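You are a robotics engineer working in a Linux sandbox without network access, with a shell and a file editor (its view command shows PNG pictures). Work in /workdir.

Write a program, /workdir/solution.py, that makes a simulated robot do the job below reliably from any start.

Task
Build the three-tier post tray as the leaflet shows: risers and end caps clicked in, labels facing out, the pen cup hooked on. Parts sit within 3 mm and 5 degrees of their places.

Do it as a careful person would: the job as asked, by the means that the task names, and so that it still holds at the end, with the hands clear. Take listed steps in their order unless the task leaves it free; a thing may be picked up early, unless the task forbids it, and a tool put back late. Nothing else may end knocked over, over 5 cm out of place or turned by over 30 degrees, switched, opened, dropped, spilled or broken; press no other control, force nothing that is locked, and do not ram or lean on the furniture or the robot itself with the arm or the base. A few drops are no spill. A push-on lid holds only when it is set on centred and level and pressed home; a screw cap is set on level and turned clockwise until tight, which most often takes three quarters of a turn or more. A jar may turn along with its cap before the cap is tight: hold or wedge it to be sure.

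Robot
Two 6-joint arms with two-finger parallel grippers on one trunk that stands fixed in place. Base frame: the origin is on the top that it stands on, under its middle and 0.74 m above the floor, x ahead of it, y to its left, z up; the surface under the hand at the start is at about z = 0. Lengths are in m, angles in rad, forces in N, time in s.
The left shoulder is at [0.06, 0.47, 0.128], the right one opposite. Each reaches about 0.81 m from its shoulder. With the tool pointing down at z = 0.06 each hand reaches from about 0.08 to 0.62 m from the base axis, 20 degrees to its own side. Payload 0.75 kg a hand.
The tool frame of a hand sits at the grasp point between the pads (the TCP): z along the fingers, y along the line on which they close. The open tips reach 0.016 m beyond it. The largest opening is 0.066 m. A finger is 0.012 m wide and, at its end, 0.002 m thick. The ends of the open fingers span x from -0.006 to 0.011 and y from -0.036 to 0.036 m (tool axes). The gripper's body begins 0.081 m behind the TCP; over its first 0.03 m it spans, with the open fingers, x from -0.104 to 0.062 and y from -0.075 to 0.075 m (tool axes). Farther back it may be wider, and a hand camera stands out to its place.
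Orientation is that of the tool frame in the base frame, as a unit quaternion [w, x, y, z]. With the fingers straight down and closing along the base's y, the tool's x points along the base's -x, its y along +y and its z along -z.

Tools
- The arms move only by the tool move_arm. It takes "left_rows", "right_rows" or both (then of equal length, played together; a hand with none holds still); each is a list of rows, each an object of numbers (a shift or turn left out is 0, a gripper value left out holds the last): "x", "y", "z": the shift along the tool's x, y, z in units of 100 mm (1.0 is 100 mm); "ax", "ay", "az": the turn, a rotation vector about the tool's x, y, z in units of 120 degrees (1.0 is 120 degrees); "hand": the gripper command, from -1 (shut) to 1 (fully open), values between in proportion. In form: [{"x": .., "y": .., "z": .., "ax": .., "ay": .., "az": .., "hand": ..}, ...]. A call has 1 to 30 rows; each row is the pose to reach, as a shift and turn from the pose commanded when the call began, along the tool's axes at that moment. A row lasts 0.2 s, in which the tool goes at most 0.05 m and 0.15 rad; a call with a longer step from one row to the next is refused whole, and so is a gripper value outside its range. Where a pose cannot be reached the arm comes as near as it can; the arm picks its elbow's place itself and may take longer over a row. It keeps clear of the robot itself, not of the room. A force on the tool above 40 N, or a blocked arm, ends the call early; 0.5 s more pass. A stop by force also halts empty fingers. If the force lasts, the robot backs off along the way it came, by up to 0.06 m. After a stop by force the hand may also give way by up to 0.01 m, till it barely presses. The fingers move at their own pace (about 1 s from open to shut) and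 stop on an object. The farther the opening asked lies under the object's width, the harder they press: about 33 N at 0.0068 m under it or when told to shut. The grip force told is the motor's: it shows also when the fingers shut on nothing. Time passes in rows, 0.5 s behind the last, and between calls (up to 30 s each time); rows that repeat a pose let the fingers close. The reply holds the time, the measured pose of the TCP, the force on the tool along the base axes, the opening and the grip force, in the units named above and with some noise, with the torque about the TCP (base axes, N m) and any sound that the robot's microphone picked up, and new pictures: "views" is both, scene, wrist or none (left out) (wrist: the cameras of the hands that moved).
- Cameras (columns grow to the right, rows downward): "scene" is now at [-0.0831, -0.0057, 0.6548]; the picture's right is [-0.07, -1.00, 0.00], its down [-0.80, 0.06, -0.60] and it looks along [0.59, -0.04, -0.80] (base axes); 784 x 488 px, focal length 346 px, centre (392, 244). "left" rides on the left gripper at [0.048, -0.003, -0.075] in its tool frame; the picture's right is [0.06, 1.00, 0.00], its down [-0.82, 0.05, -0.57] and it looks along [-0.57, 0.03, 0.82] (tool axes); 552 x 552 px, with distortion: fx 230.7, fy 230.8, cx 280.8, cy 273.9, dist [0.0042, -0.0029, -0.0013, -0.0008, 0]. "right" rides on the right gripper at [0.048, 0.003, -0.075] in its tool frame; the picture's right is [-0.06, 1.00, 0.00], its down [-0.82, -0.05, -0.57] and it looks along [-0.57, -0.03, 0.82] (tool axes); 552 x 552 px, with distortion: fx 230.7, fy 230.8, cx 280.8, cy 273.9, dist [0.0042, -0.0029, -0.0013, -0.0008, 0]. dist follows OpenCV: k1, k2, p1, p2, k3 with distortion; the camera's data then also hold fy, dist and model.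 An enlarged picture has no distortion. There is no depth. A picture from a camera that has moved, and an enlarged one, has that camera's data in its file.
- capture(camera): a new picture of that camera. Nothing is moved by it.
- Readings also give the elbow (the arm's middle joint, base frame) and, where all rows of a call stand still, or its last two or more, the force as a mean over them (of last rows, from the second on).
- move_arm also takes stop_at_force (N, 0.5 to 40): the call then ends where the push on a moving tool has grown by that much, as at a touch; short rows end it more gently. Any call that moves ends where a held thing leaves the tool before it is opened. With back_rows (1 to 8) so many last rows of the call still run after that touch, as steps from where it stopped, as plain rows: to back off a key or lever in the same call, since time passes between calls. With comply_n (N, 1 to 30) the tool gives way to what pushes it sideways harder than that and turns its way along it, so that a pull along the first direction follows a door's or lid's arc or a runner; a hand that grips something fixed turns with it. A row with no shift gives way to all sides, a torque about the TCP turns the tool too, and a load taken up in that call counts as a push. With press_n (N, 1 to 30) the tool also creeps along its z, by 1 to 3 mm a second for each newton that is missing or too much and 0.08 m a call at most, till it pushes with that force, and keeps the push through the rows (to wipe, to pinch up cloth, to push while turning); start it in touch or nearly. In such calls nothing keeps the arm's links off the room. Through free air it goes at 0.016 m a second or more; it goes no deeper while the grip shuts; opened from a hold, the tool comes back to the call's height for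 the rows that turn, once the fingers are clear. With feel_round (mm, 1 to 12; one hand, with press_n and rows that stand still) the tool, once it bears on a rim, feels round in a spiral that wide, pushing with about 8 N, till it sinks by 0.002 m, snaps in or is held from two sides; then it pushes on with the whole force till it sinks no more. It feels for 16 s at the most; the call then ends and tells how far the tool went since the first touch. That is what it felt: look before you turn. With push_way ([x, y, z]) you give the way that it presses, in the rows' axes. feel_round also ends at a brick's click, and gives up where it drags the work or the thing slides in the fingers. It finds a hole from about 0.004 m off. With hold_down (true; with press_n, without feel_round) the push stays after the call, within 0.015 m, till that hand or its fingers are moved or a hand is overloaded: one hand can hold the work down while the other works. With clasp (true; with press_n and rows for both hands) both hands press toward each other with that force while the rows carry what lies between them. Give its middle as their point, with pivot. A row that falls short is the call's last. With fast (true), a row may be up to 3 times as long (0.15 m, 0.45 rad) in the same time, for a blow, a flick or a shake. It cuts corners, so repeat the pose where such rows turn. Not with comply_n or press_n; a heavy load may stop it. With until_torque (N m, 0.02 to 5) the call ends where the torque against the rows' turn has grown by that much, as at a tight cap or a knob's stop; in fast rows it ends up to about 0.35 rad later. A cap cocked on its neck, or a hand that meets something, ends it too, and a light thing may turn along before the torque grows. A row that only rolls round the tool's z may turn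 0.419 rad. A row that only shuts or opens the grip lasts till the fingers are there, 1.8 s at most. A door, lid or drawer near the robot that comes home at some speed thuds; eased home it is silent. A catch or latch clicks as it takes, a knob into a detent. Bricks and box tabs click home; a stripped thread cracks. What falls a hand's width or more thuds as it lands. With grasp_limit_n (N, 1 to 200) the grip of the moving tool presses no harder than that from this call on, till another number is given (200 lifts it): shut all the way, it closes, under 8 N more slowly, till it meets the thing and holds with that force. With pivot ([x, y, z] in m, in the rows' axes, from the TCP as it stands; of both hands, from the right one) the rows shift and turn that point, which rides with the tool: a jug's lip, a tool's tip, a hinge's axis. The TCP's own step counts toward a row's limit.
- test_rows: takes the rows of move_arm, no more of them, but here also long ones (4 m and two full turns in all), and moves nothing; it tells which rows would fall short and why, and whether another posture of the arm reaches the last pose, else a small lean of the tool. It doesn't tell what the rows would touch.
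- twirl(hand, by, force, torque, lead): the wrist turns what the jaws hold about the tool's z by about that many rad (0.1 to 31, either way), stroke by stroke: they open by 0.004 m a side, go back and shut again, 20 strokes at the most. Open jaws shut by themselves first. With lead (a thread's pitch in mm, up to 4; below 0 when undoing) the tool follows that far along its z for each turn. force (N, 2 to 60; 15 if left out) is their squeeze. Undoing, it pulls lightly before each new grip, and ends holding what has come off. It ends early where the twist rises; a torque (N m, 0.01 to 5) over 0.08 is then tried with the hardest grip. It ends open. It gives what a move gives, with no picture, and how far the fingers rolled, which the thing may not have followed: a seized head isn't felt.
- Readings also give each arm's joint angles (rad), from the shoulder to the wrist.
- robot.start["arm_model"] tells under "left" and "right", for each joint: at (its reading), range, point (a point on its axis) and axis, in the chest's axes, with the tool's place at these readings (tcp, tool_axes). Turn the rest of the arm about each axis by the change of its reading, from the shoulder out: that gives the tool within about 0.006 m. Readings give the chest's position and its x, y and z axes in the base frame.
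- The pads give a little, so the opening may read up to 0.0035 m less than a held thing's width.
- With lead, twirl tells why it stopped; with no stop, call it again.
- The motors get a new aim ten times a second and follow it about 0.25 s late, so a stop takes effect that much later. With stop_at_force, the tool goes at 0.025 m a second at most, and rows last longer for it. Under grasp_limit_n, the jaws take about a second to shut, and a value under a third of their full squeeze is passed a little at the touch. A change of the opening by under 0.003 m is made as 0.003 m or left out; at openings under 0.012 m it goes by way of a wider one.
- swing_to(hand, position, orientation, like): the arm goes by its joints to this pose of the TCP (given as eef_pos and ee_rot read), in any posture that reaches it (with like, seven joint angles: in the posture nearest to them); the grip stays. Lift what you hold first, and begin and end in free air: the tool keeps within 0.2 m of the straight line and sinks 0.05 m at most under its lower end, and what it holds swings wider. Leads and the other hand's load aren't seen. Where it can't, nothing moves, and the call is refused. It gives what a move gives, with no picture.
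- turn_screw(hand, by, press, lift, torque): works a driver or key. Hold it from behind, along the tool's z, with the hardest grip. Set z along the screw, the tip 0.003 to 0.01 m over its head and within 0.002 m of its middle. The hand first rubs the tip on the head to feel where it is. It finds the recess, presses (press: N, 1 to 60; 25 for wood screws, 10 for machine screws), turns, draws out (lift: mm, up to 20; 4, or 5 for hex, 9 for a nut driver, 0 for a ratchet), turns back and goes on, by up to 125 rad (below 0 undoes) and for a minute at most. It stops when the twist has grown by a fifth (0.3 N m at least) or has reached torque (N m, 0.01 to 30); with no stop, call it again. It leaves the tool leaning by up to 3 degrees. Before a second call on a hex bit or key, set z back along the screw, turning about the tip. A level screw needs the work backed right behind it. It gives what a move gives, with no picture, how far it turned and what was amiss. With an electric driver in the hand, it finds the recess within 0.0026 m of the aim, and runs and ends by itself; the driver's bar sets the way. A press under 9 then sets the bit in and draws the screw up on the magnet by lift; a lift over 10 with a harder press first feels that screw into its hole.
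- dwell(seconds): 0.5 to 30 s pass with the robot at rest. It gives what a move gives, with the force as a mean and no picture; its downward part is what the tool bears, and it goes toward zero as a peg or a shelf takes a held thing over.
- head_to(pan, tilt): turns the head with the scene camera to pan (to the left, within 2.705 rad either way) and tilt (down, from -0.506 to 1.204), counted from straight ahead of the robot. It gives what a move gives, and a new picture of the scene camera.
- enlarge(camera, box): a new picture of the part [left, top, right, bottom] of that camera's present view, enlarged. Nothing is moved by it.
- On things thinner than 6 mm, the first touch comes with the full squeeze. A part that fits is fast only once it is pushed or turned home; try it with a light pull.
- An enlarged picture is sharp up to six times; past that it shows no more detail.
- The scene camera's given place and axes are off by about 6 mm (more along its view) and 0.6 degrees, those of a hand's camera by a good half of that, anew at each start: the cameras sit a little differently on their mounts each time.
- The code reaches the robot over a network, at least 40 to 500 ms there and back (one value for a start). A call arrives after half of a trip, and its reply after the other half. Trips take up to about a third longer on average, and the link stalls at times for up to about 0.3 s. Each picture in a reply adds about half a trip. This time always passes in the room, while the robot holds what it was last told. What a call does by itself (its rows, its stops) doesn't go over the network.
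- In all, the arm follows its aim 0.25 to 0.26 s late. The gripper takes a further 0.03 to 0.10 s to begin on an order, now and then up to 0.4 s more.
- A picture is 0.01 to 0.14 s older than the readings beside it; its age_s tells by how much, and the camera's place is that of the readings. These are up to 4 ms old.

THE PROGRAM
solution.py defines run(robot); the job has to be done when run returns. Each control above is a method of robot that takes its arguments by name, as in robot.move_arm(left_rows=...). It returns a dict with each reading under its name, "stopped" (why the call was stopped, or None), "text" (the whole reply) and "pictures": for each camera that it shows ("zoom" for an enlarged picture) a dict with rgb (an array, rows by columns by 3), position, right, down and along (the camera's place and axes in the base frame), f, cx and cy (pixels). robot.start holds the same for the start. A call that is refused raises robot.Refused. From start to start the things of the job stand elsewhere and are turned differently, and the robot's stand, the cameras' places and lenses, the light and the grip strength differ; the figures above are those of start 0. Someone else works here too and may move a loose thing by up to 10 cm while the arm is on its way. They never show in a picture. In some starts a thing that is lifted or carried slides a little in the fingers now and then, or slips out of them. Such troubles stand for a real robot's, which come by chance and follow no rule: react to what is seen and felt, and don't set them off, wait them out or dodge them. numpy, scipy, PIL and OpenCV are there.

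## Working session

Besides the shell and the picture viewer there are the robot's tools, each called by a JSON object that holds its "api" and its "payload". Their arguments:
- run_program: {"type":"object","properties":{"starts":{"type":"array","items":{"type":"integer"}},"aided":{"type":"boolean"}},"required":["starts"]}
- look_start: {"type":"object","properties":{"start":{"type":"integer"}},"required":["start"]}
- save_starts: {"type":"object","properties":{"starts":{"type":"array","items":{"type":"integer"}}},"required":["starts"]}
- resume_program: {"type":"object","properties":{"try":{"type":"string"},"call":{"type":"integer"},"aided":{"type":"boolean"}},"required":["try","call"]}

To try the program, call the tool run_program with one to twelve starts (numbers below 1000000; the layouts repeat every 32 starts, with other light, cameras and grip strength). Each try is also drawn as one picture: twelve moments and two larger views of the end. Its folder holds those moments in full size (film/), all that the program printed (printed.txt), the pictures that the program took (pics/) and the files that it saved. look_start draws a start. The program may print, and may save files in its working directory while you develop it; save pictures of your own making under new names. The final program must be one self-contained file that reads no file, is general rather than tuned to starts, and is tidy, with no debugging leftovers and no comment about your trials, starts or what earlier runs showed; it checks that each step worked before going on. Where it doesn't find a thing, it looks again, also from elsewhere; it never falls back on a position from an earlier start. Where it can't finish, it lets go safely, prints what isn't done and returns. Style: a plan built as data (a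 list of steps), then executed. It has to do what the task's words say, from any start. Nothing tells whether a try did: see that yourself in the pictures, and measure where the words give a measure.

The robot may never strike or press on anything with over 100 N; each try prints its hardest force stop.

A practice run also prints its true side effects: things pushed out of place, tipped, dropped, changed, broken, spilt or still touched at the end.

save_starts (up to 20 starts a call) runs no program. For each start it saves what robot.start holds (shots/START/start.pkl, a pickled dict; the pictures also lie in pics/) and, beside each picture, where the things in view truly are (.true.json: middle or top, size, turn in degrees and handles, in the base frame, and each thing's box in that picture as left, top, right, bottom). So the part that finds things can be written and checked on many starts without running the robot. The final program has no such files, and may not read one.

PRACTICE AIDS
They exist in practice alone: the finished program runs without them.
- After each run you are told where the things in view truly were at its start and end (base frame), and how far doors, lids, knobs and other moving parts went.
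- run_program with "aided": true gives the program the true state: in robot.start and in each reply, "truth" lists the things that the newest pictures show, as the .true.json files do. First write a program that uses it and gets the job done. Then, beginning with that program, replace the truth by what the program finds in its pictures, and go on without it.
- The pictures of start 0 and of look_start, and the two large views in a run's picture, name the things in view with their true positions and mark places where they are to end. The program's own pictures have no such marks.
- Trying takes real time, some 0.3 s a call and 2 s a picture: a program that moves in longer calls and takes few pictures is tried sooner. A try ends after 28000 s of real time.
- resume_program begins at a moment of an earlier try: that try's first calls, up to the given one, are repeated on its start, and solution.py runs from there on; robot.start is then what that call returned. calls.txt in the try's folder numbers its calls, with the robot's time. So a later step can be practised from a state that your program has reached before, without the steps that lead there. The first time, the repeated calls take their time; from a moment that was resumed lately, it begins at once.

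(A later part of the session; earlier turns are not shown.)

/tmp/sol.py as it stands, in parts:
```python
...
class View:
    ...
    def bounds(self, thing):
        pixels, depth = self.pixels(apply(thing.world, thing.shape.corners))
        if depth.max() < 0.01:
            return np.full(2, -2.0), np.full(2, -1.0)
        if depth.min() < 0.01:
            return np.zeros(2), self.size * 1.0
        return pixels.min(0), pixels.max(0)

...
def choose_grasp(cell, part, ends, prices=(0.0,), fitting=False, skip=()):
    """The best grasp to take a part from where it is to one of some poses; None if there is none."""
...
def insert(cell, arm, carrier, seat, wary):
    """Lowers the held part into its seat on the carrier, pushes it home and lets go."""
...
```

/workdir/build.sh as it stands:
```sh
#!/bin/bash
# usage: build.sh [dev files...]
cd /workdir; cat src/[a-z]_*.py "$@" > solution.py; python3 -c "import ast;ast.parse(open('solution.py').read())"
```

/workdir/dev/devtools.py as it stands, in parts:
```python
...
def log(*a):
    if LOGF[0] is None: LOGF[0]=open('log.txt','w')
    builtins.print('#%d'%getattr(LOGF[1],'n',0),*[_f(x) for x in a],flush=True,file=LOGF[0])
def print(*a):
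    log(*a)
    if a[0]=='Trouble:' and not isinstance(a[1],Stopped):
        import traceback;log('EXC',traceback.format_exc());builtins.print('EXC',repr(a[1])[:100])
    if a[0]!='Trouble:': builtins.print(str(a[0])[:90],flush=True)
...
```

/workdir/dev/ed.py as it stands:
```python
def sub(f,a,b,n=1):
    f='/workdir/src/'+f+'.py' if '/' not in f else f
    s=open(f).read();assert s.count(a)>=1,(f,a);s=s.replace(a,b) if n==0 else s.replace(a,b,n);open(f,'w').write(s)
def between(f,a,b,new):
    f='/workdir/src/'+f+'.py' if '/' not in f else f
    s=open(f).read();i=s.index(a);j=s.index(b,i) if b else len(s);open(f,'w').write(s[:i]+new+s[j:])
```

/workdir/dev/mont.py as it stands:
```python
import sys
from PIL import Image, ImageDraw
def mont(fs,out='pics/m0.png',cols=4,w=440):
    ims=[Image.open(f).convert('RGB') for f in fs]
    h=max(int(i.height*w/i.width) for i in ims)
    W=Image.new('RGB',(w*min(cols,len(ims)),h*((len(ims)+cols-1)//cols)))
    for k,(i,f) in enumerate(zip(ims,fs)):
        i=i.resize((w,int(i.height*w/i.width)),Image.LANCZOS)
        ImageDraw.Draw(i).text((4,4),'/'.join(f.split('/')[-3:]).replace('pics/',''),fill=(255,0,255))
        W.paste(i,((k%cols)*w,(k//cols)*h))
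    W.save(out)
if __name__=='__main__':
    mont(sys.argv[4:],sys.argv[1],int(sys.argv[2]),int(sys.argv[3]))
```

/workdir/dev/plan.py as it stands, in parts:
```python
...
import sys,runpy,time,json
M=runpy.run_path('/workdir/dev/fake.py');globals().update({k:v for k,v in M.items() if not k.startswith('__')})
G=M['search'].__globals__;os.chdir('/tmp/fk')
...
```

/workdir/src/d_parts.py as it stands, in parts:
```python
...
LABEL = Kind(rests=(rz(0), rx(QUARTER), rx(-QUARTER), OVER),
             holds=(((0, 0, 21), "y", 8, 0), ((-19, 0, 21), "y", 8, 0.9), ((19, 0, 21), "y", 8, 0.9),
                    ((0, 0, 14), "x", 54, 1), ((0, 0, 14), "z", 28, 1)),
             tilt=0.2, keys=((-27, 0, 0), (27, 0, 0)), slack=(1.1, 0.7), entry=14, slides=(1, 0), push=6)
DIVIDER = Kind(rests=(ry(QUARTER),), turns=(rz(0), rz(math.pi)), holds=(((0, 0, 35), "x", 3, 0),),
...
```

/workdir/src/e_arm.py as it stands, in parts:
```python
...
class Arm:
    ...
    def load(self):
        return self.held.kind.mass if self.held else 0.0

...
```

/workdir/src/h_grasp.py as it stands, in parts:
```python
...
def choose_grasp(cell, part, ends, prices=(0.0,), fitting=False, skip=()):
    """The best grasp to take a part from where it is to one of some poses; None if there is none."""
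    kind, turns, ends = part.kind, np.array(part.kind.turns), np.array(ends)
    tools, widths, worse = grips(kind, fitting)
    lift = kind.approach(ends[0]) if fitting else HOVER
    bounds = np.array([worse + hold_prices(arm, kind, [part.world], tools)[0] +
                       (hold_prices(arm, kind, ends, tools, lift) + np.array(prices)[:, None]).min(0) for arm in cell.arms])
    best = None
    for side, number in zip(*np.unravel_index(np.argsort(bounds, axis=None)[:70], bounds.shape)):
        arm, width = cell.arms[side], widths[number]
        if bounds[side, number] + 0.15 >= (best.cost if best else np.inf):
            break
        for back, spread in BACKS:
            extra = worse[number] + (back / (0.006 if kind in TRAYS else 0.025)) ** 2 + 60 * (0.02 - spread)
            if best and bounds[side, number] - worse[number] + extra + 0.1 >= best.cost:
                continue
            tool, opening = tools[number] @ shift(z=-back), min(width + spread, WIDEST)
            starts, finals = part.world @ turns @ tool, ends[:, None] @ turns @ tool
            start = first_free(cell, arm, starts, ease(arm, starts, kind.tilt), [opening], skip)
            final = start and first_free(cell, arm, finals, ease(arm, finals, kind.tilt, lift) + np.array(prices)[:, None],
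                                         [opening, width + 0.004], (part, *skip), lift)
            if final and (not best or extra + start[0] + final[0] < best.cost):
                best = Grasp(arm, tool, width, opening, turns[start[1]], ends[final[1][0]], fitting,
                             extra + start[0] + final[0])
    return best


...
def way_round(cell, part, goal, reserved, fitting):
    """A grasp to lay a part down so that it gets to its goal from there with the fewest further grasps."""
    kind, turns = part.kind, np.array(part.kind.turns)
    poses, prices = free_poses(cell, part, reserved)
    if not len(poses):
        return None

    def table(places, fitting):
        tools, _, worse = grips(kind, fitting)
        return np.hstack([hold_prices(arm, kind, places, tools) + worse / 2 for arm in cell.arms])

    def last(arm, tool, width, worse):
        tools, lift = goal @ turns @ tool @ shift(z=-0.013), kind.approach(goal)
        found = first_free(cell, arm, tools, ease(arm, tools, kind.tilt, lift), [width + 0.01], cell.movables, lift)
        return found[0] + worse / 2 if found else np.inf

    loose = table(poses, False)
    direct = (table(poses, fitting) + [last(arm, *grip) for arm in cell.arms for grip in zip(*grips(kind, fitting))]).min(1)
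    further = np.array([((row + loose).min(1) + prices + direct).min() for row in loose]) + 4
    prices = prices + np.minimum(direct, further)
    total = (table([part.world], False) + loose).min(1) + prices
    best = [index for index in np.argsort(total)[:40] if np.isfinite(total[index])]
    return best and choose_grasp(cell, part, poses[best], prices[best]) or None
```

```bash
cd /workdir && cat > /tmp/e1.py <<'EOF'
import sys;sys.path.insert(0,'/workdir/dev')
from ed import *
sub('h_grasp','np.argsort(bounds, axis=None)[:70], bounds.shape','np.argsort(bounds, axis=None), bounds.shape')
between('h_grasp','    prices = prices + np.minimum(direct, further)',None,'''    return choose_grasp(cell, part, poses, prices + np.minimum(direct, further))
''')
between('d_parts','             holds=(((0, 0, 21), "y", 8, 0)','             tilt=0.2, keys=((-27','''             holds=(*(((x, 0, 21), "y", 8, 0.9 * bool(x)) for x in (0, -19, 19)), ((0, 0, 14), "x", 54, 1),
                    *(((x, 0, 14), "z", 28, 1 + bool(x)) for x in (0, -19, 19))),
''')
EOF
python3 /tmp/e1.py && ./build.sh dev/devtools.py && export OMP_NUM_THREADS=1 && (python3 dev/plan.py 14 24 > /tmp/pa.txt 2>&1 & python3 dev/plan.py 19 15 > /tmp/pb.txt 2>&1; wait; cat /tmp/pa.txt /tmp/pb.txt)
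```

```text
14 103s <site [-5.0 -30.0 10.0] 1.3566 0.0268> LAY-blaL1.7 greR1.0 blutL1.0 LAY-yelR13.6 LAY-yelR12.7 LAY-yelR6.4 yelR1.0 oratR1.4 redR1.1 divR1.2*2 penR4.1 endL2.2 endL1.7 endL1.4 endL1.8 <The post tray is built.>
24 99s <site [-5.0 -30.0 10.0] 2.3566 0.0268> LAY-yelR2.4 LAY-blaL1.7 greR1.2 blutL1.0 yelR1.0 oratR1.4 LAY-redR12.8 LAY-redR6.1 redR1.0 divR1.2*2 LAY-penR3.2 penR1.8 endL2.2 endL1.7 endL1.4 endL1.5 <The post tray is built.>
19 101s <site [0.0 -10.0 5.0] 0.2686 0.0459> LAY-blaL1.0 greR1.0 blutL0.9 LAY-yelR14.6 LAY-yelR12.7 LAY-yelR6.6 yelR1.0 oratR1.5 redR1.2 divR1.4 divR1.3 LAY-penR3.5 penR1.9 endL2.1 endL1.7 endL1.4 endL1.5 <The post tray is built.>
15 95s <site [-5.0 0.0 10.0] 0.429 0.0466> LAY-blaL1.5 greR1.1 blutL0.9 yelR1.2 oratR2.2 LAY-redR6.7 redR1.1 divR1.4*2 LAY-penR4.6 penR2.2 endL2.0 endL1.6 endL1.4 endL1.5 <The post tray is built.>
```

{"api": "run_program", "payload": {"starts": [33,35,38,44]}}

```text
start 33: the program ran to its end; ended at 672 s after 536 calls; force stops 0; side effects: none; picture: runs/018_start33/film.png
truly, at the start (base frame, m): black bottom tray middle [0.309, 0.105, 0.018], turned -90.0 degrees; blue middle tray middle [0.416, 0.435, 0.016], turned -90.0 degrees; orange top tray middle [0.515, -0.288, 0.016], turned 103.0 degrees; green label middle [0.152, -0.278, 0.014], turned -117.0 degrees; yellow label middle [0.509, -0.087, 0.014], turned 165.0 degrees; red label middle [0.184, -0.043, 0.014], turned 110.0 degrees; white divider middle [0.258, -0.2, 0.027], turned 0.0 degrees; white divider middle [0.289, -0.2, 0.027], turned 0.0 degrees; grey pen cup middle [0.437, 0.124, 0.035], turned -85.0 degrees; silver riser middle [0.283, 0.523, 0.044], turned -90.0 degrees; silver riser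 middle [0.283, 0.478, 0.044], turned -90.0 degrees; silver riser middle [0.283, 0.433, 0.044], turned -90.0 degrees; silver riser middle [0.283, 0.388, 0.044], turned -90.0 degrees; silver riser middle [0.283, 0.343, 0.044], turned -90.0 degrees; silver riser middle [0.283, 0.298, 0.044], turned -90.0 degrees; silver riser middle [0.235, 0.523, 0.044], turned -90.0 degrees
truly, at the end (base frame, m): black bottom tray middle [0.274, 0.067, 0.018], turned -19.0 degrees; blue middle tray middle [0.275, 0.066, 0.106], turned -19.0 degrees; orange top tray middle [0.515, -0.288, 0.016], turned 103.0 degrees; green label middle [0.25, -0.007, 0.025], turned -18.0 degrees; yellow label middle [0.509, -0.087, 0.014], turned 165.0 degrees; red label middle [0.184, -0.043, 0.014], turned 110.0 degrees; white divider middle [0.258, -0.2, 0.027], turned 0.0 degrees; white divider middle [0.289, -0.2, 0.027], turned 0.0 degrees; grey pen cup middle [0.098, 0.276, 0.035], turned -149.0 degrees; silver riser middle [0.371, -0.031, 0.15], turned -78.0 degrees; silver riser middle [0.41, 0.086, 0.15], turned -49.0 degrees; silver riser middle [0.295, 0.409, 0.024], turned -156.0 degrees; silver riser middle [0.178, 0.165, 0.063], turned -123.0 degrees; silver riser middle [0.41, 0.087, 0.063], turned -49.0 degrees; silver riser middle [0.37, -0.031, 0.063], turned 161.0 degrees; silver riser middle [0.139, 0.047, 0.063], turned -138.0 degrees
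Not done: riser on the blue tray; yellow label on the blue tray; orange tray on the blue t

start 35: the program ran to its end; ended at 209 s after 123 calls; force stops 19, the hardest at 40 N; side effects: tower base is still touched; picture: runs/018_start35/film.png
truly, at the start (base frame, m): black bottom tray middle [0.29, -0.05, 0.018], turned -91.0 degrees; blue middle tray middle [0.422, 0.267, 0.016], turned -88.0 degrees; orange top tray middle [0.511, -0.348, 0.016], turned 24.0 degrees; green label middle [0.17, -0.374, 0.014], turned 140.0 degrees; yellow label middle [0.154, -0.131, 0.014], turned 52.0 degrees; red label middle [0.182, -0.51, 0.014], turned 40.0 degrees; white divider middle [0.258, -0.35, 0.027], turned 0.0 degrees; white divider middle [0.289, -0.35, 0.027], turned 0.0 degrees; grey pen cup middle [0.471, -0.087, 0.035], turned -82.0 degrees; silver riser middle [0.283, 0.373, 0.044], turned -90.0 degrees; silver riser middle [0.283, 0.328, 0.044], turned -90.0 degrees; silver riser middle [0.283, 0.283, 0.044], turned -90.0 degrees; silver riser middle [0.283, 0.238, 0.044], turned -90.0 degrees; silver riser middle [0.283, 0.193, 0.044], turned -90.0 degrees; silver riser middle [0.283, 0.148, 0.044], turned -90.0 degrees; silver riser middle [0.235, 0.373, 0.044], turned -90.0 degrees
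truly, at the end (base frame, m): black bottom tray middle [0.341, -0.04, 0.034], turned -86.0 degrees; blue middle tray middle [0.422, 0.267, 0.016], turned -88.0 degrees; orange top tray middle [0.511, -0.348, 0.016], turned 24.0 degrees; green label middle [0.17, -0.374, 0.014], turned 140.0 degrees; yellow label middle [0.154, -0.131, 0.014], turned 52.0 degrees; red label middle [0.182, -0.51, 0.014], turned 40.0 degrees; white divider middle [0.258, -0.35, 0.027], turned 0.0 degrees; white divider middle [0.289, -0.35, 0.027], turned 0.0 degrees; grey pen cup middle [0.472, -0.088, 0.035], turned -81.0 degrees; silver riser middle [0.283, 0.373, 0.044], turned -90.0 degrees; silver riser middle [0.283, 0.328, 0.044], turned -90.0 degrees; silver riser middle [0.283, 0.283, 0.044], turned -90.0 degrees; silver riser middle [0.283, 0.238, 0.044], turned -90.0 degrees; silver riser middle [0.283, 0.193, 0.044], turned -90.0 degrees; silver riser middle [0.283, 0.148, 0.044], turned -90.0 degrees; silver riser middle [0.235, 0.373, 0.044], turned -90.0 degrees
Not done: black tray; riser on the black tray; riser on the black tray; riser on the black

start 38: the program ran to its end; ended at 1223 s after 695 calls; force stops 0; side effects: none; picture: runs/018_start38/film.png
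truly, at the start (base frame, m): black bottom tray middle [0.29, 0.057, 0.018], turned 71.0 degrees; blue middle tray middle [0.424, 0.382, 0.016], turned -87.0 degrees; orange top tray middle [0.51, -0.297, 0.016], turned 176.0 degrees; green label middle [0.149, -0.161, 0.014], turned -83.0 degrees; yellow label middle [0.184, -0.397, 0.014], turned 160.0 degrees; red label middle [0.387, -0.137, 0.014], turned 57.0 degrees; white divider middle [0.258, -0.25, 0.027], turned 0.0 degrees; white divider middle [0.289, -0.25, 0.027], turned 0.0 degrees; grey pen cup middle [0.464, -0.141, 0.035], turned -24.0 degrees; silver riser middle [0.283, 0.473, 0.044], turned -90.0 degrees; silver riser middle [0.283, 0.428, 0.044], turned -90.0 degrees; silver riser middle [0.283, 0.383, 0.044], turned -90.0 degrees; silver riser middle [0.283, 0.338, 0.044], turned -90.0 degrees; silver riser middle [0.283, 0.293, 0.044], turned -90.0 degrees; silver riser middle [0.283, 0.248, 0.044], turned -90.0 degrees; silver riser middle [0.235, 0.473, 0.044], turned -90.0 degrees
truly, at the end (base frame, m): black bottom tray middle [0.266, 0.044, 0.018], turned -26.0 degrees; blue middle tray middle [0.266, 0.043, 0.106], turned -26.0 degrees; orange top tray middle [0.266, 0.042, 0.193], turned -26.0 degrees; green label middle [0.231, -0.027, 0.025], turned -26.0 degrees; yellow label middle [0.231, -0.028, 0.112], turned -26.0 degrees; red label middle [0.232, -0.029, 0.199], turned -26.0 degrees; white divider middle [0.299, 0.026, 0.203], turned -26.0 degrees; white divider middle [0.233, 0.059, 0.203], turned -26.0 degrees; grey pen cup middle [0.384, -0.015, 0.176], turned -26.0 degrees; silver riser middle [0.348, -0.066, 0.15], turned -58.0 degrees; silver riser middle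 [0.129, 0.041, 0.063], turned -133.0 degrees; silver riser middle [0.403, 0.047, 0.063], turned -82.0 degrees; silver riser middle [0.183, 0.152, 0.063], turned -119.0 degrees; silver riser middle [0.349, -0.065, 0.063], turned 154.0 degrees; silver riser middle [0.129, 0.04, 0.15], turned -100.0 degrees; silver riser middle [0.183, 0.152, 0.15], turned -71.0 degrees
The post tray is built.

start 44: the program ran to its end; ended at 1787 s after 1269 calls; force stops 0; side effects: none; picture: runs/018_start44/film.png
truly, at the start (base frame, m): black bottom tray middle [0.287, 0.048, 0.018], turned -91.0 degrees; blue middle tray middle [0.37, 0.362, 0.016], turned -93.0 degrees; orange top tray middle [0.457, -0.297, 0.016], turned 167.0 degrees; green label middle [0.11, -0.089, 0.014], turned -31.0 degrees; yellow label middle [0.087, -0.35, 0.014], turned -157.0 degrees; red label middle [0.462, -0.057, 0.014], turned -61.0 degrees; white divider middle [0.208, -0.25, 0.027], turned 0.0 degrees; white divider middle [0.239, -0.25, 0.027], turned 0.0 degrees; grey pen cup middle [0.423, 0.131, 0.035], turned -151.0 degrees; silver riser middle [0.233, 0.473, 0.044], turned -90.0 degrees; silver riser middle [0.233, 0.428, 0.044], turned -90.0 degrees; silver riser middle [0.233, 0.383, 0.044], turned -90.0 degrees; silver riser middle [0.233, 0.338, 0.044], turned -90.0 degrees; silver riser middle [0.233, 0.293, 0.044], turned -90.0 degrees; silver riser middle [0.233, 0.248, 0.044], turned -90.0 degrees; silver riser middle [0.185, 0.473, 0.044], turned -90.0 degrees
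truly, at the end (base frame, m): black bottom tray middle [0.266, 0.036, 0.018], turned -25.0 degrees; blue middle tray middle [0.266, 0.037, 0.106], turned -24.0 degrees; orange top tray middle [0.267, 0.036, 0.193], turned -24.0 degrees; green label middle [0.232, -0.035, 0.025], turned -25.0 degrees; yellow label middle [0.234, -0.034, 0.112], turned -24.0 degrees; red label middle [0.235, -0.035, 0.199], turned -24.0 degrees; white divider middle [0.301, 0.021, 0.203], turned -24.0 degrees; white divider middle [0.233, 0.052, 0.203], turned -24.0 degrees; grey pen cup middle [0.386, -0.017, 0.176], turned -24.0 degrees; silver riser middle [0.352, -0.07, 0.15], turned 121.0 degrees; silver riser middle [0.129, 0.031, 0.063], turned 68.0 degrees; silver riser middle [0.181, 0.144, 0.063], turned -129.0 degrees; silver riser middle [0.351, -0.071, 0.063], turned 170.0 degrees; silver riser middle [0.13, 0.031, 0.15], turned -144.0 degrees; silver riser middle [0.181, 0.144, 0.15], turned -145.0 degrees; black end cap middle [0.181, 0.143, 0.211], turned 6.0 degrees
The post tray is built.
```

```bash
cd /workdir && for s in 33 35 38 44; do echo "== $s"; grep -E "Trouble|EXC|dropped|== lay|found .* False|stopped|t=" runs/018_start$s/log.txt | cut -c1-190 | head -40; done
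```

```text
== 33
#47 == lay pen cup left [0.0 0.0 58.0 0.0 180.0 0.0] 4.2027 [96.1 267.8 0.0 -0.0 -0.0 -150.0]
#70 == lay black tray left [0.0 78.5 22.0 0.0 180.0 0.0] 1.0522 [275.0 65.0 3.0 0.0 0.0 -20.0]
#114    t=134 heard: snap
#144    t=174 heard: snap
#170    t=209 heard: snap
#239 Trouble: the riser 3 does not go in
#294 Trouble: the riser 3 does not go in
#348 Trouble: the riser 3 does not go in
#380    t=457 heard: snap
#393 Trouble: the green label is not where it was
#475    t=584 heard: snap
#502    t=624 heard: snap
#529    t=663 heard: snap
#536 Trouble: no hand gets at the riser 3
#536 Trouble: no hand gets at the riser 3
#536 Trouble: no hand gets at the riser 3
#536 Trouble: no hand gets at the riser 3
#536 Trouble: no hand gets at the riser 3
#536 Trouble: no hand gets at the riser 3
#536 Trouble: no hand gets at the riser 3
#536 Trouble: no hand gets at the riser 3
#536 Trouble: no hand gets at the riser 3
#536 Trouble: no hand gets at the riser 3
== 35
#47 == lay black tray left [-1.2 78.5 25.8 0.0 162.8 0.0] 1.7699 [260.0 0.0 3.0 0.0 0.0 -15.0]
#49 Trouble: the black tray is not where it was
#56 == lay black tray left [-1.9 78.5 25.5 0.0 151.4 0.0] 2.6743 [260.0 0.0 3.0 0.0 0.0 -15.0]
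#69    t=104 stopped in row 2 (left hand): the force on the tool passed its limit at 40 N (the readings are from after the stop); the commanded pose is now the measured one
#69 Trouble: the left arm stopped: stopped in row 2 (left hand): the force on the tool passed its limit at 40 N (the readings are from after the stop); the commanded pose is now the measured
#72    t=109 stopped in row 2 (left hand): the force on the tool passed its limit at 40 N (the readings are from after the stop); the commanded pose is now the measured one
#72 Trouble: the left arm stopped: stopped in row 2 (left hand): the force on the tool passed its limit at 40 N (the readings are from after the stop); the commanded pose is now the measured
#75    t=114 stopped in row 3 (left hand): the force on the tool passed its limit at 40 N (the readings are from after the stop); the commanded pose is now the measured one
#75 Trouble: the left arm stopped: stopped in row 3 (left hand): the force on the tool passed its limit at 40 N (the readings are from after the stop); the commanded pose is now the measured
#78    t=121 stopped in row 3 (left hand): the force on the tool passed its limit at 40 N (the readings are from after the stop); the commanded pose is now the measured one
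#78 Trouble: the left arm stopped: stopped in row 3 (left hand): the force on the tool passed its limit at 40 N (the readings are from after the stop); the commanded pose is now the measured
#81    t=126 stopped in row 5 (left hand): the force on the tool passed its limit at 40 N (the readings are from after the stop); the commanded pose is now the measured one
#81 Trouble: the left arm stopped: stopped in row 5 (left hand): the force on the tool passed its limit at 40 N (the readings are from after the stop); the commanded pose is now the measured
#84    t=132 stopped in row 3 (left hand): the force on the tool passed its limit at 40 N (the readings are from after the stop); the commanded pose is now the measured one
#84 Trouble: the left arm stopped: stopped in row 3 (left hand): the force on the tool passed its limit at 40 N (the readings are from after the stop); the commanded pose is now the measured
#87    t=138 stopped in row 3 (left hand): the force on the tool passed its limit at 40 N (the readings are from after the stop); the commanded pose is now the measured one
#87 Trouble: the left arm stopped: stopped in row 3 (left hand): the force on the tool passed its limit at 40 N (the readings are from after the stop); the commanded pose is now the measured
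#90    t=143 stopped in row 6 (left hand): the force on the tool passed its limit at 40 N (the readings are from after the stop); the commanded pose is now the measured one
#90 Trouble: the left arm stopped: stopped in row 6 (left hand): the force on the tool passed its limit at 40 N (the readings are from after the stop); the commanded pose is now the measured
#93    t=149 stopped in row 3 (left hand): the force on the tool passed its limit at 40 N (the readings are from after the stop); the commanded pose is now the measured one
#93 Trouble: the left arm stopped: stopped in row 3 (left hand): the force on the tool passed its limit at 40 N (the readings are from after the stop); the commanded pose is now the measured
#96    t=155 stopped in row 3 (left hand): the force on the tool passed its limit at 40 N (the readings are from after the stop); the commanded pose is now the measured one
#96 Trouble: the left arm stopped: stopped in row 3 (left hand): the force on the tool passed its limit at 40 N (the readings are from after the stop); the commanded pose is now the measured
#99    t=162 stopped in row 3 (left hand): the force on the tool passed its limit at 40 N (the readings are from after the stop); the commanded pose is now the measured one
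#99 Trouble: the left arm stopped: stopped in row 3 (left hand): the force on the tool passed its limit at 40 N (the readings are from after the stop); the commanded pose is now the measured
#102    t=167 stopped in row 7 (left hand): the force on the tool passed its limit at 40 N (the readings are from after the stop); the commanded pose is now the measured one
#102 Trouble: the left arm stopped: stopped in row 7 (left hand): the force on the tool passed its limit at 40 N (the readings are from after the stop); the commanded pose is now the measure
#105    t=173 stopped in row 3 (left hand): the force on the tool passed its limit at 40 N (the readings are from after the stop); the commanded pose is now the measured one
#105 Trouble: the left arm stopped: stopped in row 3 (left hand): the force on the tool passed its limit at 40 N (the readings are from after the stop); the commanded pose is now the measure
#108    t=179 stopped in row 3 (left hand): the force on the tool passed its limit at 40 N (the readings are from after the stop); the commanded pose is now the measured one
#108 Trouble: the left arm stopped: stopped in row 3 (left hand): the force on the tool passed its limit at 40 N (the readings are from after the stop); the commanded pose is now the measure
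#111    t=185 stopped in row 6 (left hand): the force on the tool passed its limit at 40 N (the readings are from after the stop); the commanded pose is now the measured one
#111 Trouble: the left arm stopped: stopped in row 6 (left hand): the force on the tool passed its limit at 40 N (the readings are from after the stop); the commanded pose is now the measure
#114    t=191 stopped in row 3 (left hand): the force on the tool passed its limit at 40 N (the readings are from after the stop); the commanded pose is now the measured one
#114 Trouble: the left arm stopped: stopped in row 3 (left hand): the force on the tool passed its limit at 40 N (the readings are from after the stop); the commanded pose is now the measure
#117    t=197 stopped in row 3 (left hand): the force on the tool passed its limit at 40 N (the readings are from after the stop); the commanded pose is now the measured one
#117 Trouble: the left arm stopped: stopped in row 3 (left hand): the force on the tool passed its limit at 40 N (the readings are from after the stop); the commanded pose is now the measure
#120    t=203 stopped in row 6 (left hand): the force on the tool passed its limit at 40 N (the readings are from after the stop); the commanded pose is now the measured one
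#120 Trouble: the left arm stopped: stopped in row 6 (left hand): the force on the tool passed its limit at 40 N (the readings are from after the stop); the commanded pose is now the measure
#123    t=209 stopped in row 3 (left hand): the force on the tool passed its limit at 40 N (the readings are from after the stop); the commanded pose is now the measured one
== 38
#47 == lay black tray left [0.0 78.5 22.0 0.0 180.0 0.0] 1.2128 [265.0 45.0 3.0 0.0 0.0 -25.0]
#89    t=138 heard: snap
#131    t=212 heard: snap
#169    t=280 heard: snap
#193    t=322 heard: snap
#237    t=395 stopped in row 5 (left hand): the held thing left the tool; the commanded pose is now the measured one
#237 Trouble: the left arm stopped: stopped in row 5 (left hand): the held thing left the tool; the commanded pose is now the measured one
#237 dropped blue tray 0.0
#295    t=493 heard: snap
#322    t=541 heard: snap
#349    t=588 heard: snap
#375    t=634 heard: snap
#602    t=1036 heard: snap
#630    t=1096 heard: snap
#658    t=1155 heard: snap
#682    t=1204 heard: snap
== 44
#51 == lay black tray left [0.0 78.5 22.0 0.0 180.0 0.0] 1.111 [265.0 40.0 3.0 0.0 0.0 -25.0]
#91    t=112 heard: snap
#107 Trouble: the riser 5 does not lie in the hand as it should
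#136    t=177 heard: snap
#162    t=216 heard: snap
#234 Trouble: the riser 3 does not go in
#248    t=330 heard: snap
#358    t=485 heard: snap
#407    t=564 heard: snap
#431    t=604 heard: snap
#499 Trouble: the riser 7 does not go in
#513    t=711 heard: snap
#520 == lay yellow label right [-27.4 0.0 36.4 174.4 -0.0 44.5] 6.8549 [100.0 -300.0 0.0 -0.0 -0.0 -105.0]
#716 Trouble: the divider 2 does not go in
#790 Trouble: the divider 2 does not go in
#799 Trouble: the right arm cannot reach that far
#893 Trouble: the divider 2 does not go in
#1045    t=1440 heard: snap
#1054 Trouble: the end cap 2 is not where it was
#1090    t=1517 heard: snap
#1099 Trouble: the end cap 1 is not where it was
#1127    t=1580 heard: snap
#1134 == lay end cap 4 left [15.6 0.0 2.4 0.0 -76.9 0.0] 7.0812 [365.1 361.9 10.0 87.8 -23.5 -23.5]
#1222 Trouble: the end cap 4 does not go in
#1224 Trouble: no room for the hand where the end cap 4 goes
#1256    t=1772 heard: snap
```

```bash
cd /workdir && sed -n '/^#47 ==/,/^#73/p' runs/018_start35/log.txt | cut -c1-170; ls runs/018_start35/ov* | tail -12; python3 - <<'EOF'
import pickle,numpy as np
np.set_printoptions(precision=3,suppress=True,linewidth=200)
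L=pickle.load(open('/workdir/runs/018_start35/log.pkl','rb'))
for i in range(60,76):
    n,k,d=L[i]
    print(i+1,n,len(k.get('left_rows',[])),d.get('left_eef_pos'),d.get('left_force'),d.get('left_moment'),d.get('left_opening'),d.get('left_joint angles'))
EOF
python3 dev/mont.py /tmp/m.png 3 520 $(ls runs/018_start35/ov* | tail -6)
```

```text
#47 == lay black tray left [-1.2 78.5 25.8 0.0 162.8 0.0] 1.7699 [260.0 0.0 3.0 0.0 0.0 -15.0]
#49   look 107.7524 0.0616 [11.5 2.8 31.6 0.4 0.3 -0.1]
#49 Trouble: the black tray is not where it was
#55 confirm black tray 628.5619 0.1066
#55 confirm black tray 628.5605 0.1092
#56    guess black tray [357.2 -55.3 3.0] -90 0 cover 0.96 due 376 share 0.86 merit 2.08
#56    guess black tray [357.2 -55.3 3.0] 90 0 cover 0.95 due 374 share 0.59 merit 1.72
#56 found black tray True [356.2 -53.8 3.1 -0.2 -0.1 -90.5]
#56 == lay black tray left [-1.9 78.5 25.5 0.0 151.4 0.0] 2.6743 [260.0 0.0 3.0 0.0 0.0 -15.0]
#58   look 99.7902 0.7119 [19.5 1.0 28.1 -0.3 0.3 -0.4]
#62   look 99.8673 0.6846 [10.6 0.2 17.9 0.0 0.1 -0.3]
#64   look 105.3278 0.6446 [0.9 0.7 1.3 0.1 0.2 -0.3]
#65   grip 0.0033 33.0
#68   held 0.3 [[639.58, 0.42]] [-1.3 -8.3 -8.0 -10.8 -1.0 2.4]
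#68   held 5 [[638.74, 0.42]] [-1.4 -8.3 -8.2 -10.8 -0.9 2.4]
#69    t=104 stopped in row 2 (left hand): the force on the tool passed its limit at 40 N (the readings are from after the stop); the commanded pose is now the measured o
#69 Trouble: the left arm stopped: stopped in row 2 (left hand): the force on the tool passed its limit at 40 N (the readings are from after the stop); the commanded pose
#72    t=109 stopped in row 2 (left hand): the force on the tool passed its limit at 40 N (the readings are from after the stop); the commanded pose is now the measured o
#72 Trouble: the left arm stopped: stopped in row 2 (left hand): the force on the tool passed its limit at 40 N (the readings are from after the stop); the commanded pose
#75    t=114 stopped in row 3 (left hand): the force on the tool passed its limit at 40 N (the readings are from after the stop); the commanded pose is now the measured o
#75 Trouble: the left arm stopped: stopped in row 3 (left hand): the force on the tool passed its limit at 40 N (the readings are from after the stop); the commanded pose
#78    t=121 stopped in row 3 (left hand): the force on the tool passed its limit at 40 N (the readings are from after the stop); the commanded pose is now the measured o
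#78 Trouble: the left arm stopped: stopped in row 3 (left hand): the force on the tool passed its limit at 40 N (the readings are from after the stop); the commanded pose
#81    t=126 stopped in row 5 (left hand): the force on the tool passed its limit at 40 N (the readings are from after the stop); the commanded pose is now the measured o
#81 Trouble: the left arm stopped: stopped in row 5 (left hand): the force on the tool passed its limit at 40 N (the readings are from after the stop); the commanded pose
#84    t=132 stopped in row 3 (left hand): the force on the tool passed its limit at 40 N (the readings are from after the stop); the commanded pose is now the measured o
#84 Trouble: the left arm stopped: stopped in row 3 (left hand): the force on the tool passed its limit at 40 N (the readings are from after the stop); the commanded pose
#87    t=138 stopped in row 3 (left hand): the force on the tool passed its limit at 40 N (the readings are from after the stop); the commanded pose is now the measured o
#87 Trouble: the left arm stopped: stopped in row 3 (left hand): the force on the tool passed its limit at 40 N (the readings are from after the stop); the commanded pose
#90    t=143 stopped in row 6 (left hand): the force on the tool passed its limit at 40 N (the readings are from after the stop); the commanded pose is now the measured o
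#90 Trouble: the left arm stopped: stopped in row 6 (left hand): the force on the tool passed its limit at 40 N (the readings are from after the stop); the commanded pose
#93    t=149 stopped in row 3 (left hand): the force on the tool passed its limit at 40 N (the readings are from after the stop); the commanded pose is now the measured o
#93 Trouble: the left arm stopped: stopped in row 3 (left hand): the force on the tool passed its limit at 40 N (the readings are from after the stop); the commanded pose
#93 #### step black tray False
#96    t=155 stopped in row 3 (left hand): the force on the tool passed its limit at 40 N (the readings are from after the stop); the commanded pose is now the measured o
#96 Trouble: the left arm stopped: stopped in row 3 (left hand): the force on the tool passed its limit at 40 N (the readings are from after the stop); the commanded pose
#99    t=162 stopped in row 3 (left hand): the force on the tool passed its limit at 40 N (the readings are from after the stop); the commanded pose is now the measured o
#99 Trouble: the left arm stopped: stopped in row 3 (left hand): the force on the tool passed its limit at 40 N (the readings are from after the stop); the commanded pose
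#102    t=167 stopped in row 7 (left hand): the force on the tool passed its limit at 40 N (the readings are from after the stop); the commanded pose is now the measured 
#102 Trouble: the left arm stopped: stopped in row 7 (left hand): the force on the tool passed its limit at 40 N (the readings are from after the stop); the commanded pos
#105    t=173 stopped in row 3 (left hand): the force on the tool passed its limit at 40 N (the readings are from after the stop); the commanded pose is now the measured 
#105 Trouble: the left arm stopped: stopped in row 3 (left hand): the force on the tool passed its limit at 40 N (the readings are from after the stop); the commanded pos
#108    t=179 stopped in row 3 (left hand): the force on the tool passed its limit at 40 N (the readings are from after the stop); the commanded pose is now the measured 
#108 Trouble: the left arm stopped: stopped in row 3 (left hand): the force on the tool passed its limit at 40 N (the readings are from after the stop); the commanded pos
#111    t=185 stopped in row 6 (left hand): the force on the tool passed its limit at 40 N (the readings are from after the stop); the commanded pose is now the measured 
#111 Trouble: the left arm stopped: stopped in row 6 (left hand): the force on the tool passed its limit at 40 N (the readings are from after the stop); the commanded pos
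#114    t=191 stopped in row 3 (left hand): the force on the tool passed its limit at 40 N (the readings are from after the stop); the commanded pose is now the measured 
#114 Trouble: the left arm stopped: stopped in row 3 (left hand): the force on the tool passed its limit at 40 N (the readings are from after the stop); the commanded pos
#117    t=197 stopped in row 3 (left hand): the force on the tool passed its limit at 40 N (the readings are from after the stop); the commanded pose is now the measured 
#117 Trouble: the left arm stopped: stopped in row 3 (left hand): the force on the tool passed its limit at 40 N (the readings are from after the stop); the commanded pos
#120    t=203 stopped in row 6 (left hand): the force on the tool passed its limit at 40 N (the readings are from after the stop); the commanded pose is now the measured 
#120 Trouble: the left arm stopped: stopped in row 6 (left hand): the force on the tool passed its limit at 40 N (the readings are from after the stop); the commanded pos
#123    t=209 stopped in row 3 (left hand): the force on the tool passed its limit at 40 N (the readings are from after the stop); the commanded pose is now the measured 
#123 Trouble: the left arm stopped: stopped in row 3 (left hand): the force on the tool passed its limit at 40 N (the readings are from after the stop); the commanded pos
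#123 Not done: black tray; riser on the black tray; riser on the black tray; riser on the black tray; riser on the black tray; green label on the black tray; blue tray on
runs/018_start35/ov0030_0.jpg
runs/018_start35/ov0042_0.jpg
runs/018_start35/ov0045_0.jpg
runs/018_start35/ov0047_0.jpg
runs/018_start35/ov0049_0.jpg
runs/018_start35/ov0055_0.jpg
runs/018_start35/ov0056_0.jpg
runs/018_start35/ov0058_0.jpg
runs/018_start35/ov0062_0.jpg
runs/018_start35/ov0064_0.jpg
runs/018_start35/ov0068_0.jpg
runs/018_start35/ov0068_1.jpg
61 move_arm 2 [0.4317, -0.0559, 0.049] [-8.0, 8.9, 0.4] [0.03, -0.05, 0.11] 0.0234 [0.86, 0.89, 0.0, 0.836, 0.363, 1.044, -0.82]
62 capture 0 None None None None None
63 move_arm 3 [0.4313, -0.0557, 0.0295] [1.2, -0.3, 2.5] [0.11, 0.0, 0.03] 0.0234 [0.86, 0.904, 0.0, 0.876, 0.379, 0.991, -0.845]
64 capture 0 None None None None None
65 move_arm 3 [0.4312, -0.0541, 0.0261] [-6.2, 6.3, 1.3] [-0.05, -0.1, 0.04] 0.0033 [0.859, 0.909, 0.0, 0.876, 0.375, 0.997, -0.845]
66 move_arm 9 [0.4281, -0.0538, 0.0576] [12.6, -15.3, -16.0] [-0.1, -0.59, 0.01] 0.0046 [0.857, 0.908, 0.0, 0.768, 0.367, 1.14, -0.792]
67 capture 0 None None None None None
68 enlarge 0 None None None None None
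69 move_arm 30 [0.4259, -0.0499, 0.046] [-11.3, 12.1, -7.7] [0.03, -0.65, 0.06] 0.0046 [0.862, 0.913, 0.0, 0.787, 0.339, 1.136, -0.763]
70 swing_to 0 [0.4249, -0.0514, 0.0461] [8.4, -9.4, -5.4] [0.15, -0.59, 0.03] 0.0046 [0.862, 0.913, 0.0, 0.787, 0.349, 1.133, -0.763]
71 move_arm 5 [0.4223, -0.0505, 0.0631] [6.0, -6.0, -13.5] [-0.02, -0.63, -0.02] 0.0046 [0.862, 0.911, 0.0, 0.733, 0.347, 1.206, -0.749]
72 move_arm 2 [0.4289, -0.0497, 0.0553] [1.2, -1.2, -4.8] [-0.1, -0.54, 0.1] 0.0046 [0.852, 0.911, 0.0, 0.763, 0.363, 1.157, -0.801]
73 swing_to 0 [0.4263, -0.0497, 0.0545] [-6.9, 7.9, -9.0] [0.05, -0.67, 0.01] 0.0046 [0.852, 0.915, 0.0, 0.761, 0.372, 1.169, -0.805]
74 move_arm 5 [0.4257, -0.0514, 0.0721] [11.5, -13.2, -12.8] [-0.07, -0.52, -0.05] 0.0046 [0.852, 0.913, 0.0, 0.707, 0.375, 1.222, -0.789]
75 move_arm 30 [0.4233, -0.044, 0.0529] [-8.8, 10.9, -7.2] [0.1, -0.58, 0.05] 0.0046 [0.859, 0.915, 0.0, 0.75, 0.328, 1.21, -0.702]
76 swing_to 0 [0.4205, -0.044, 0.0538] [-7.0, 8.9, -9.3] [0.09, -0.67, 0.09] 0.0046 [0.859, 0.915, 0.0, 0.749, 0.346, 1.22, -0.705]
```

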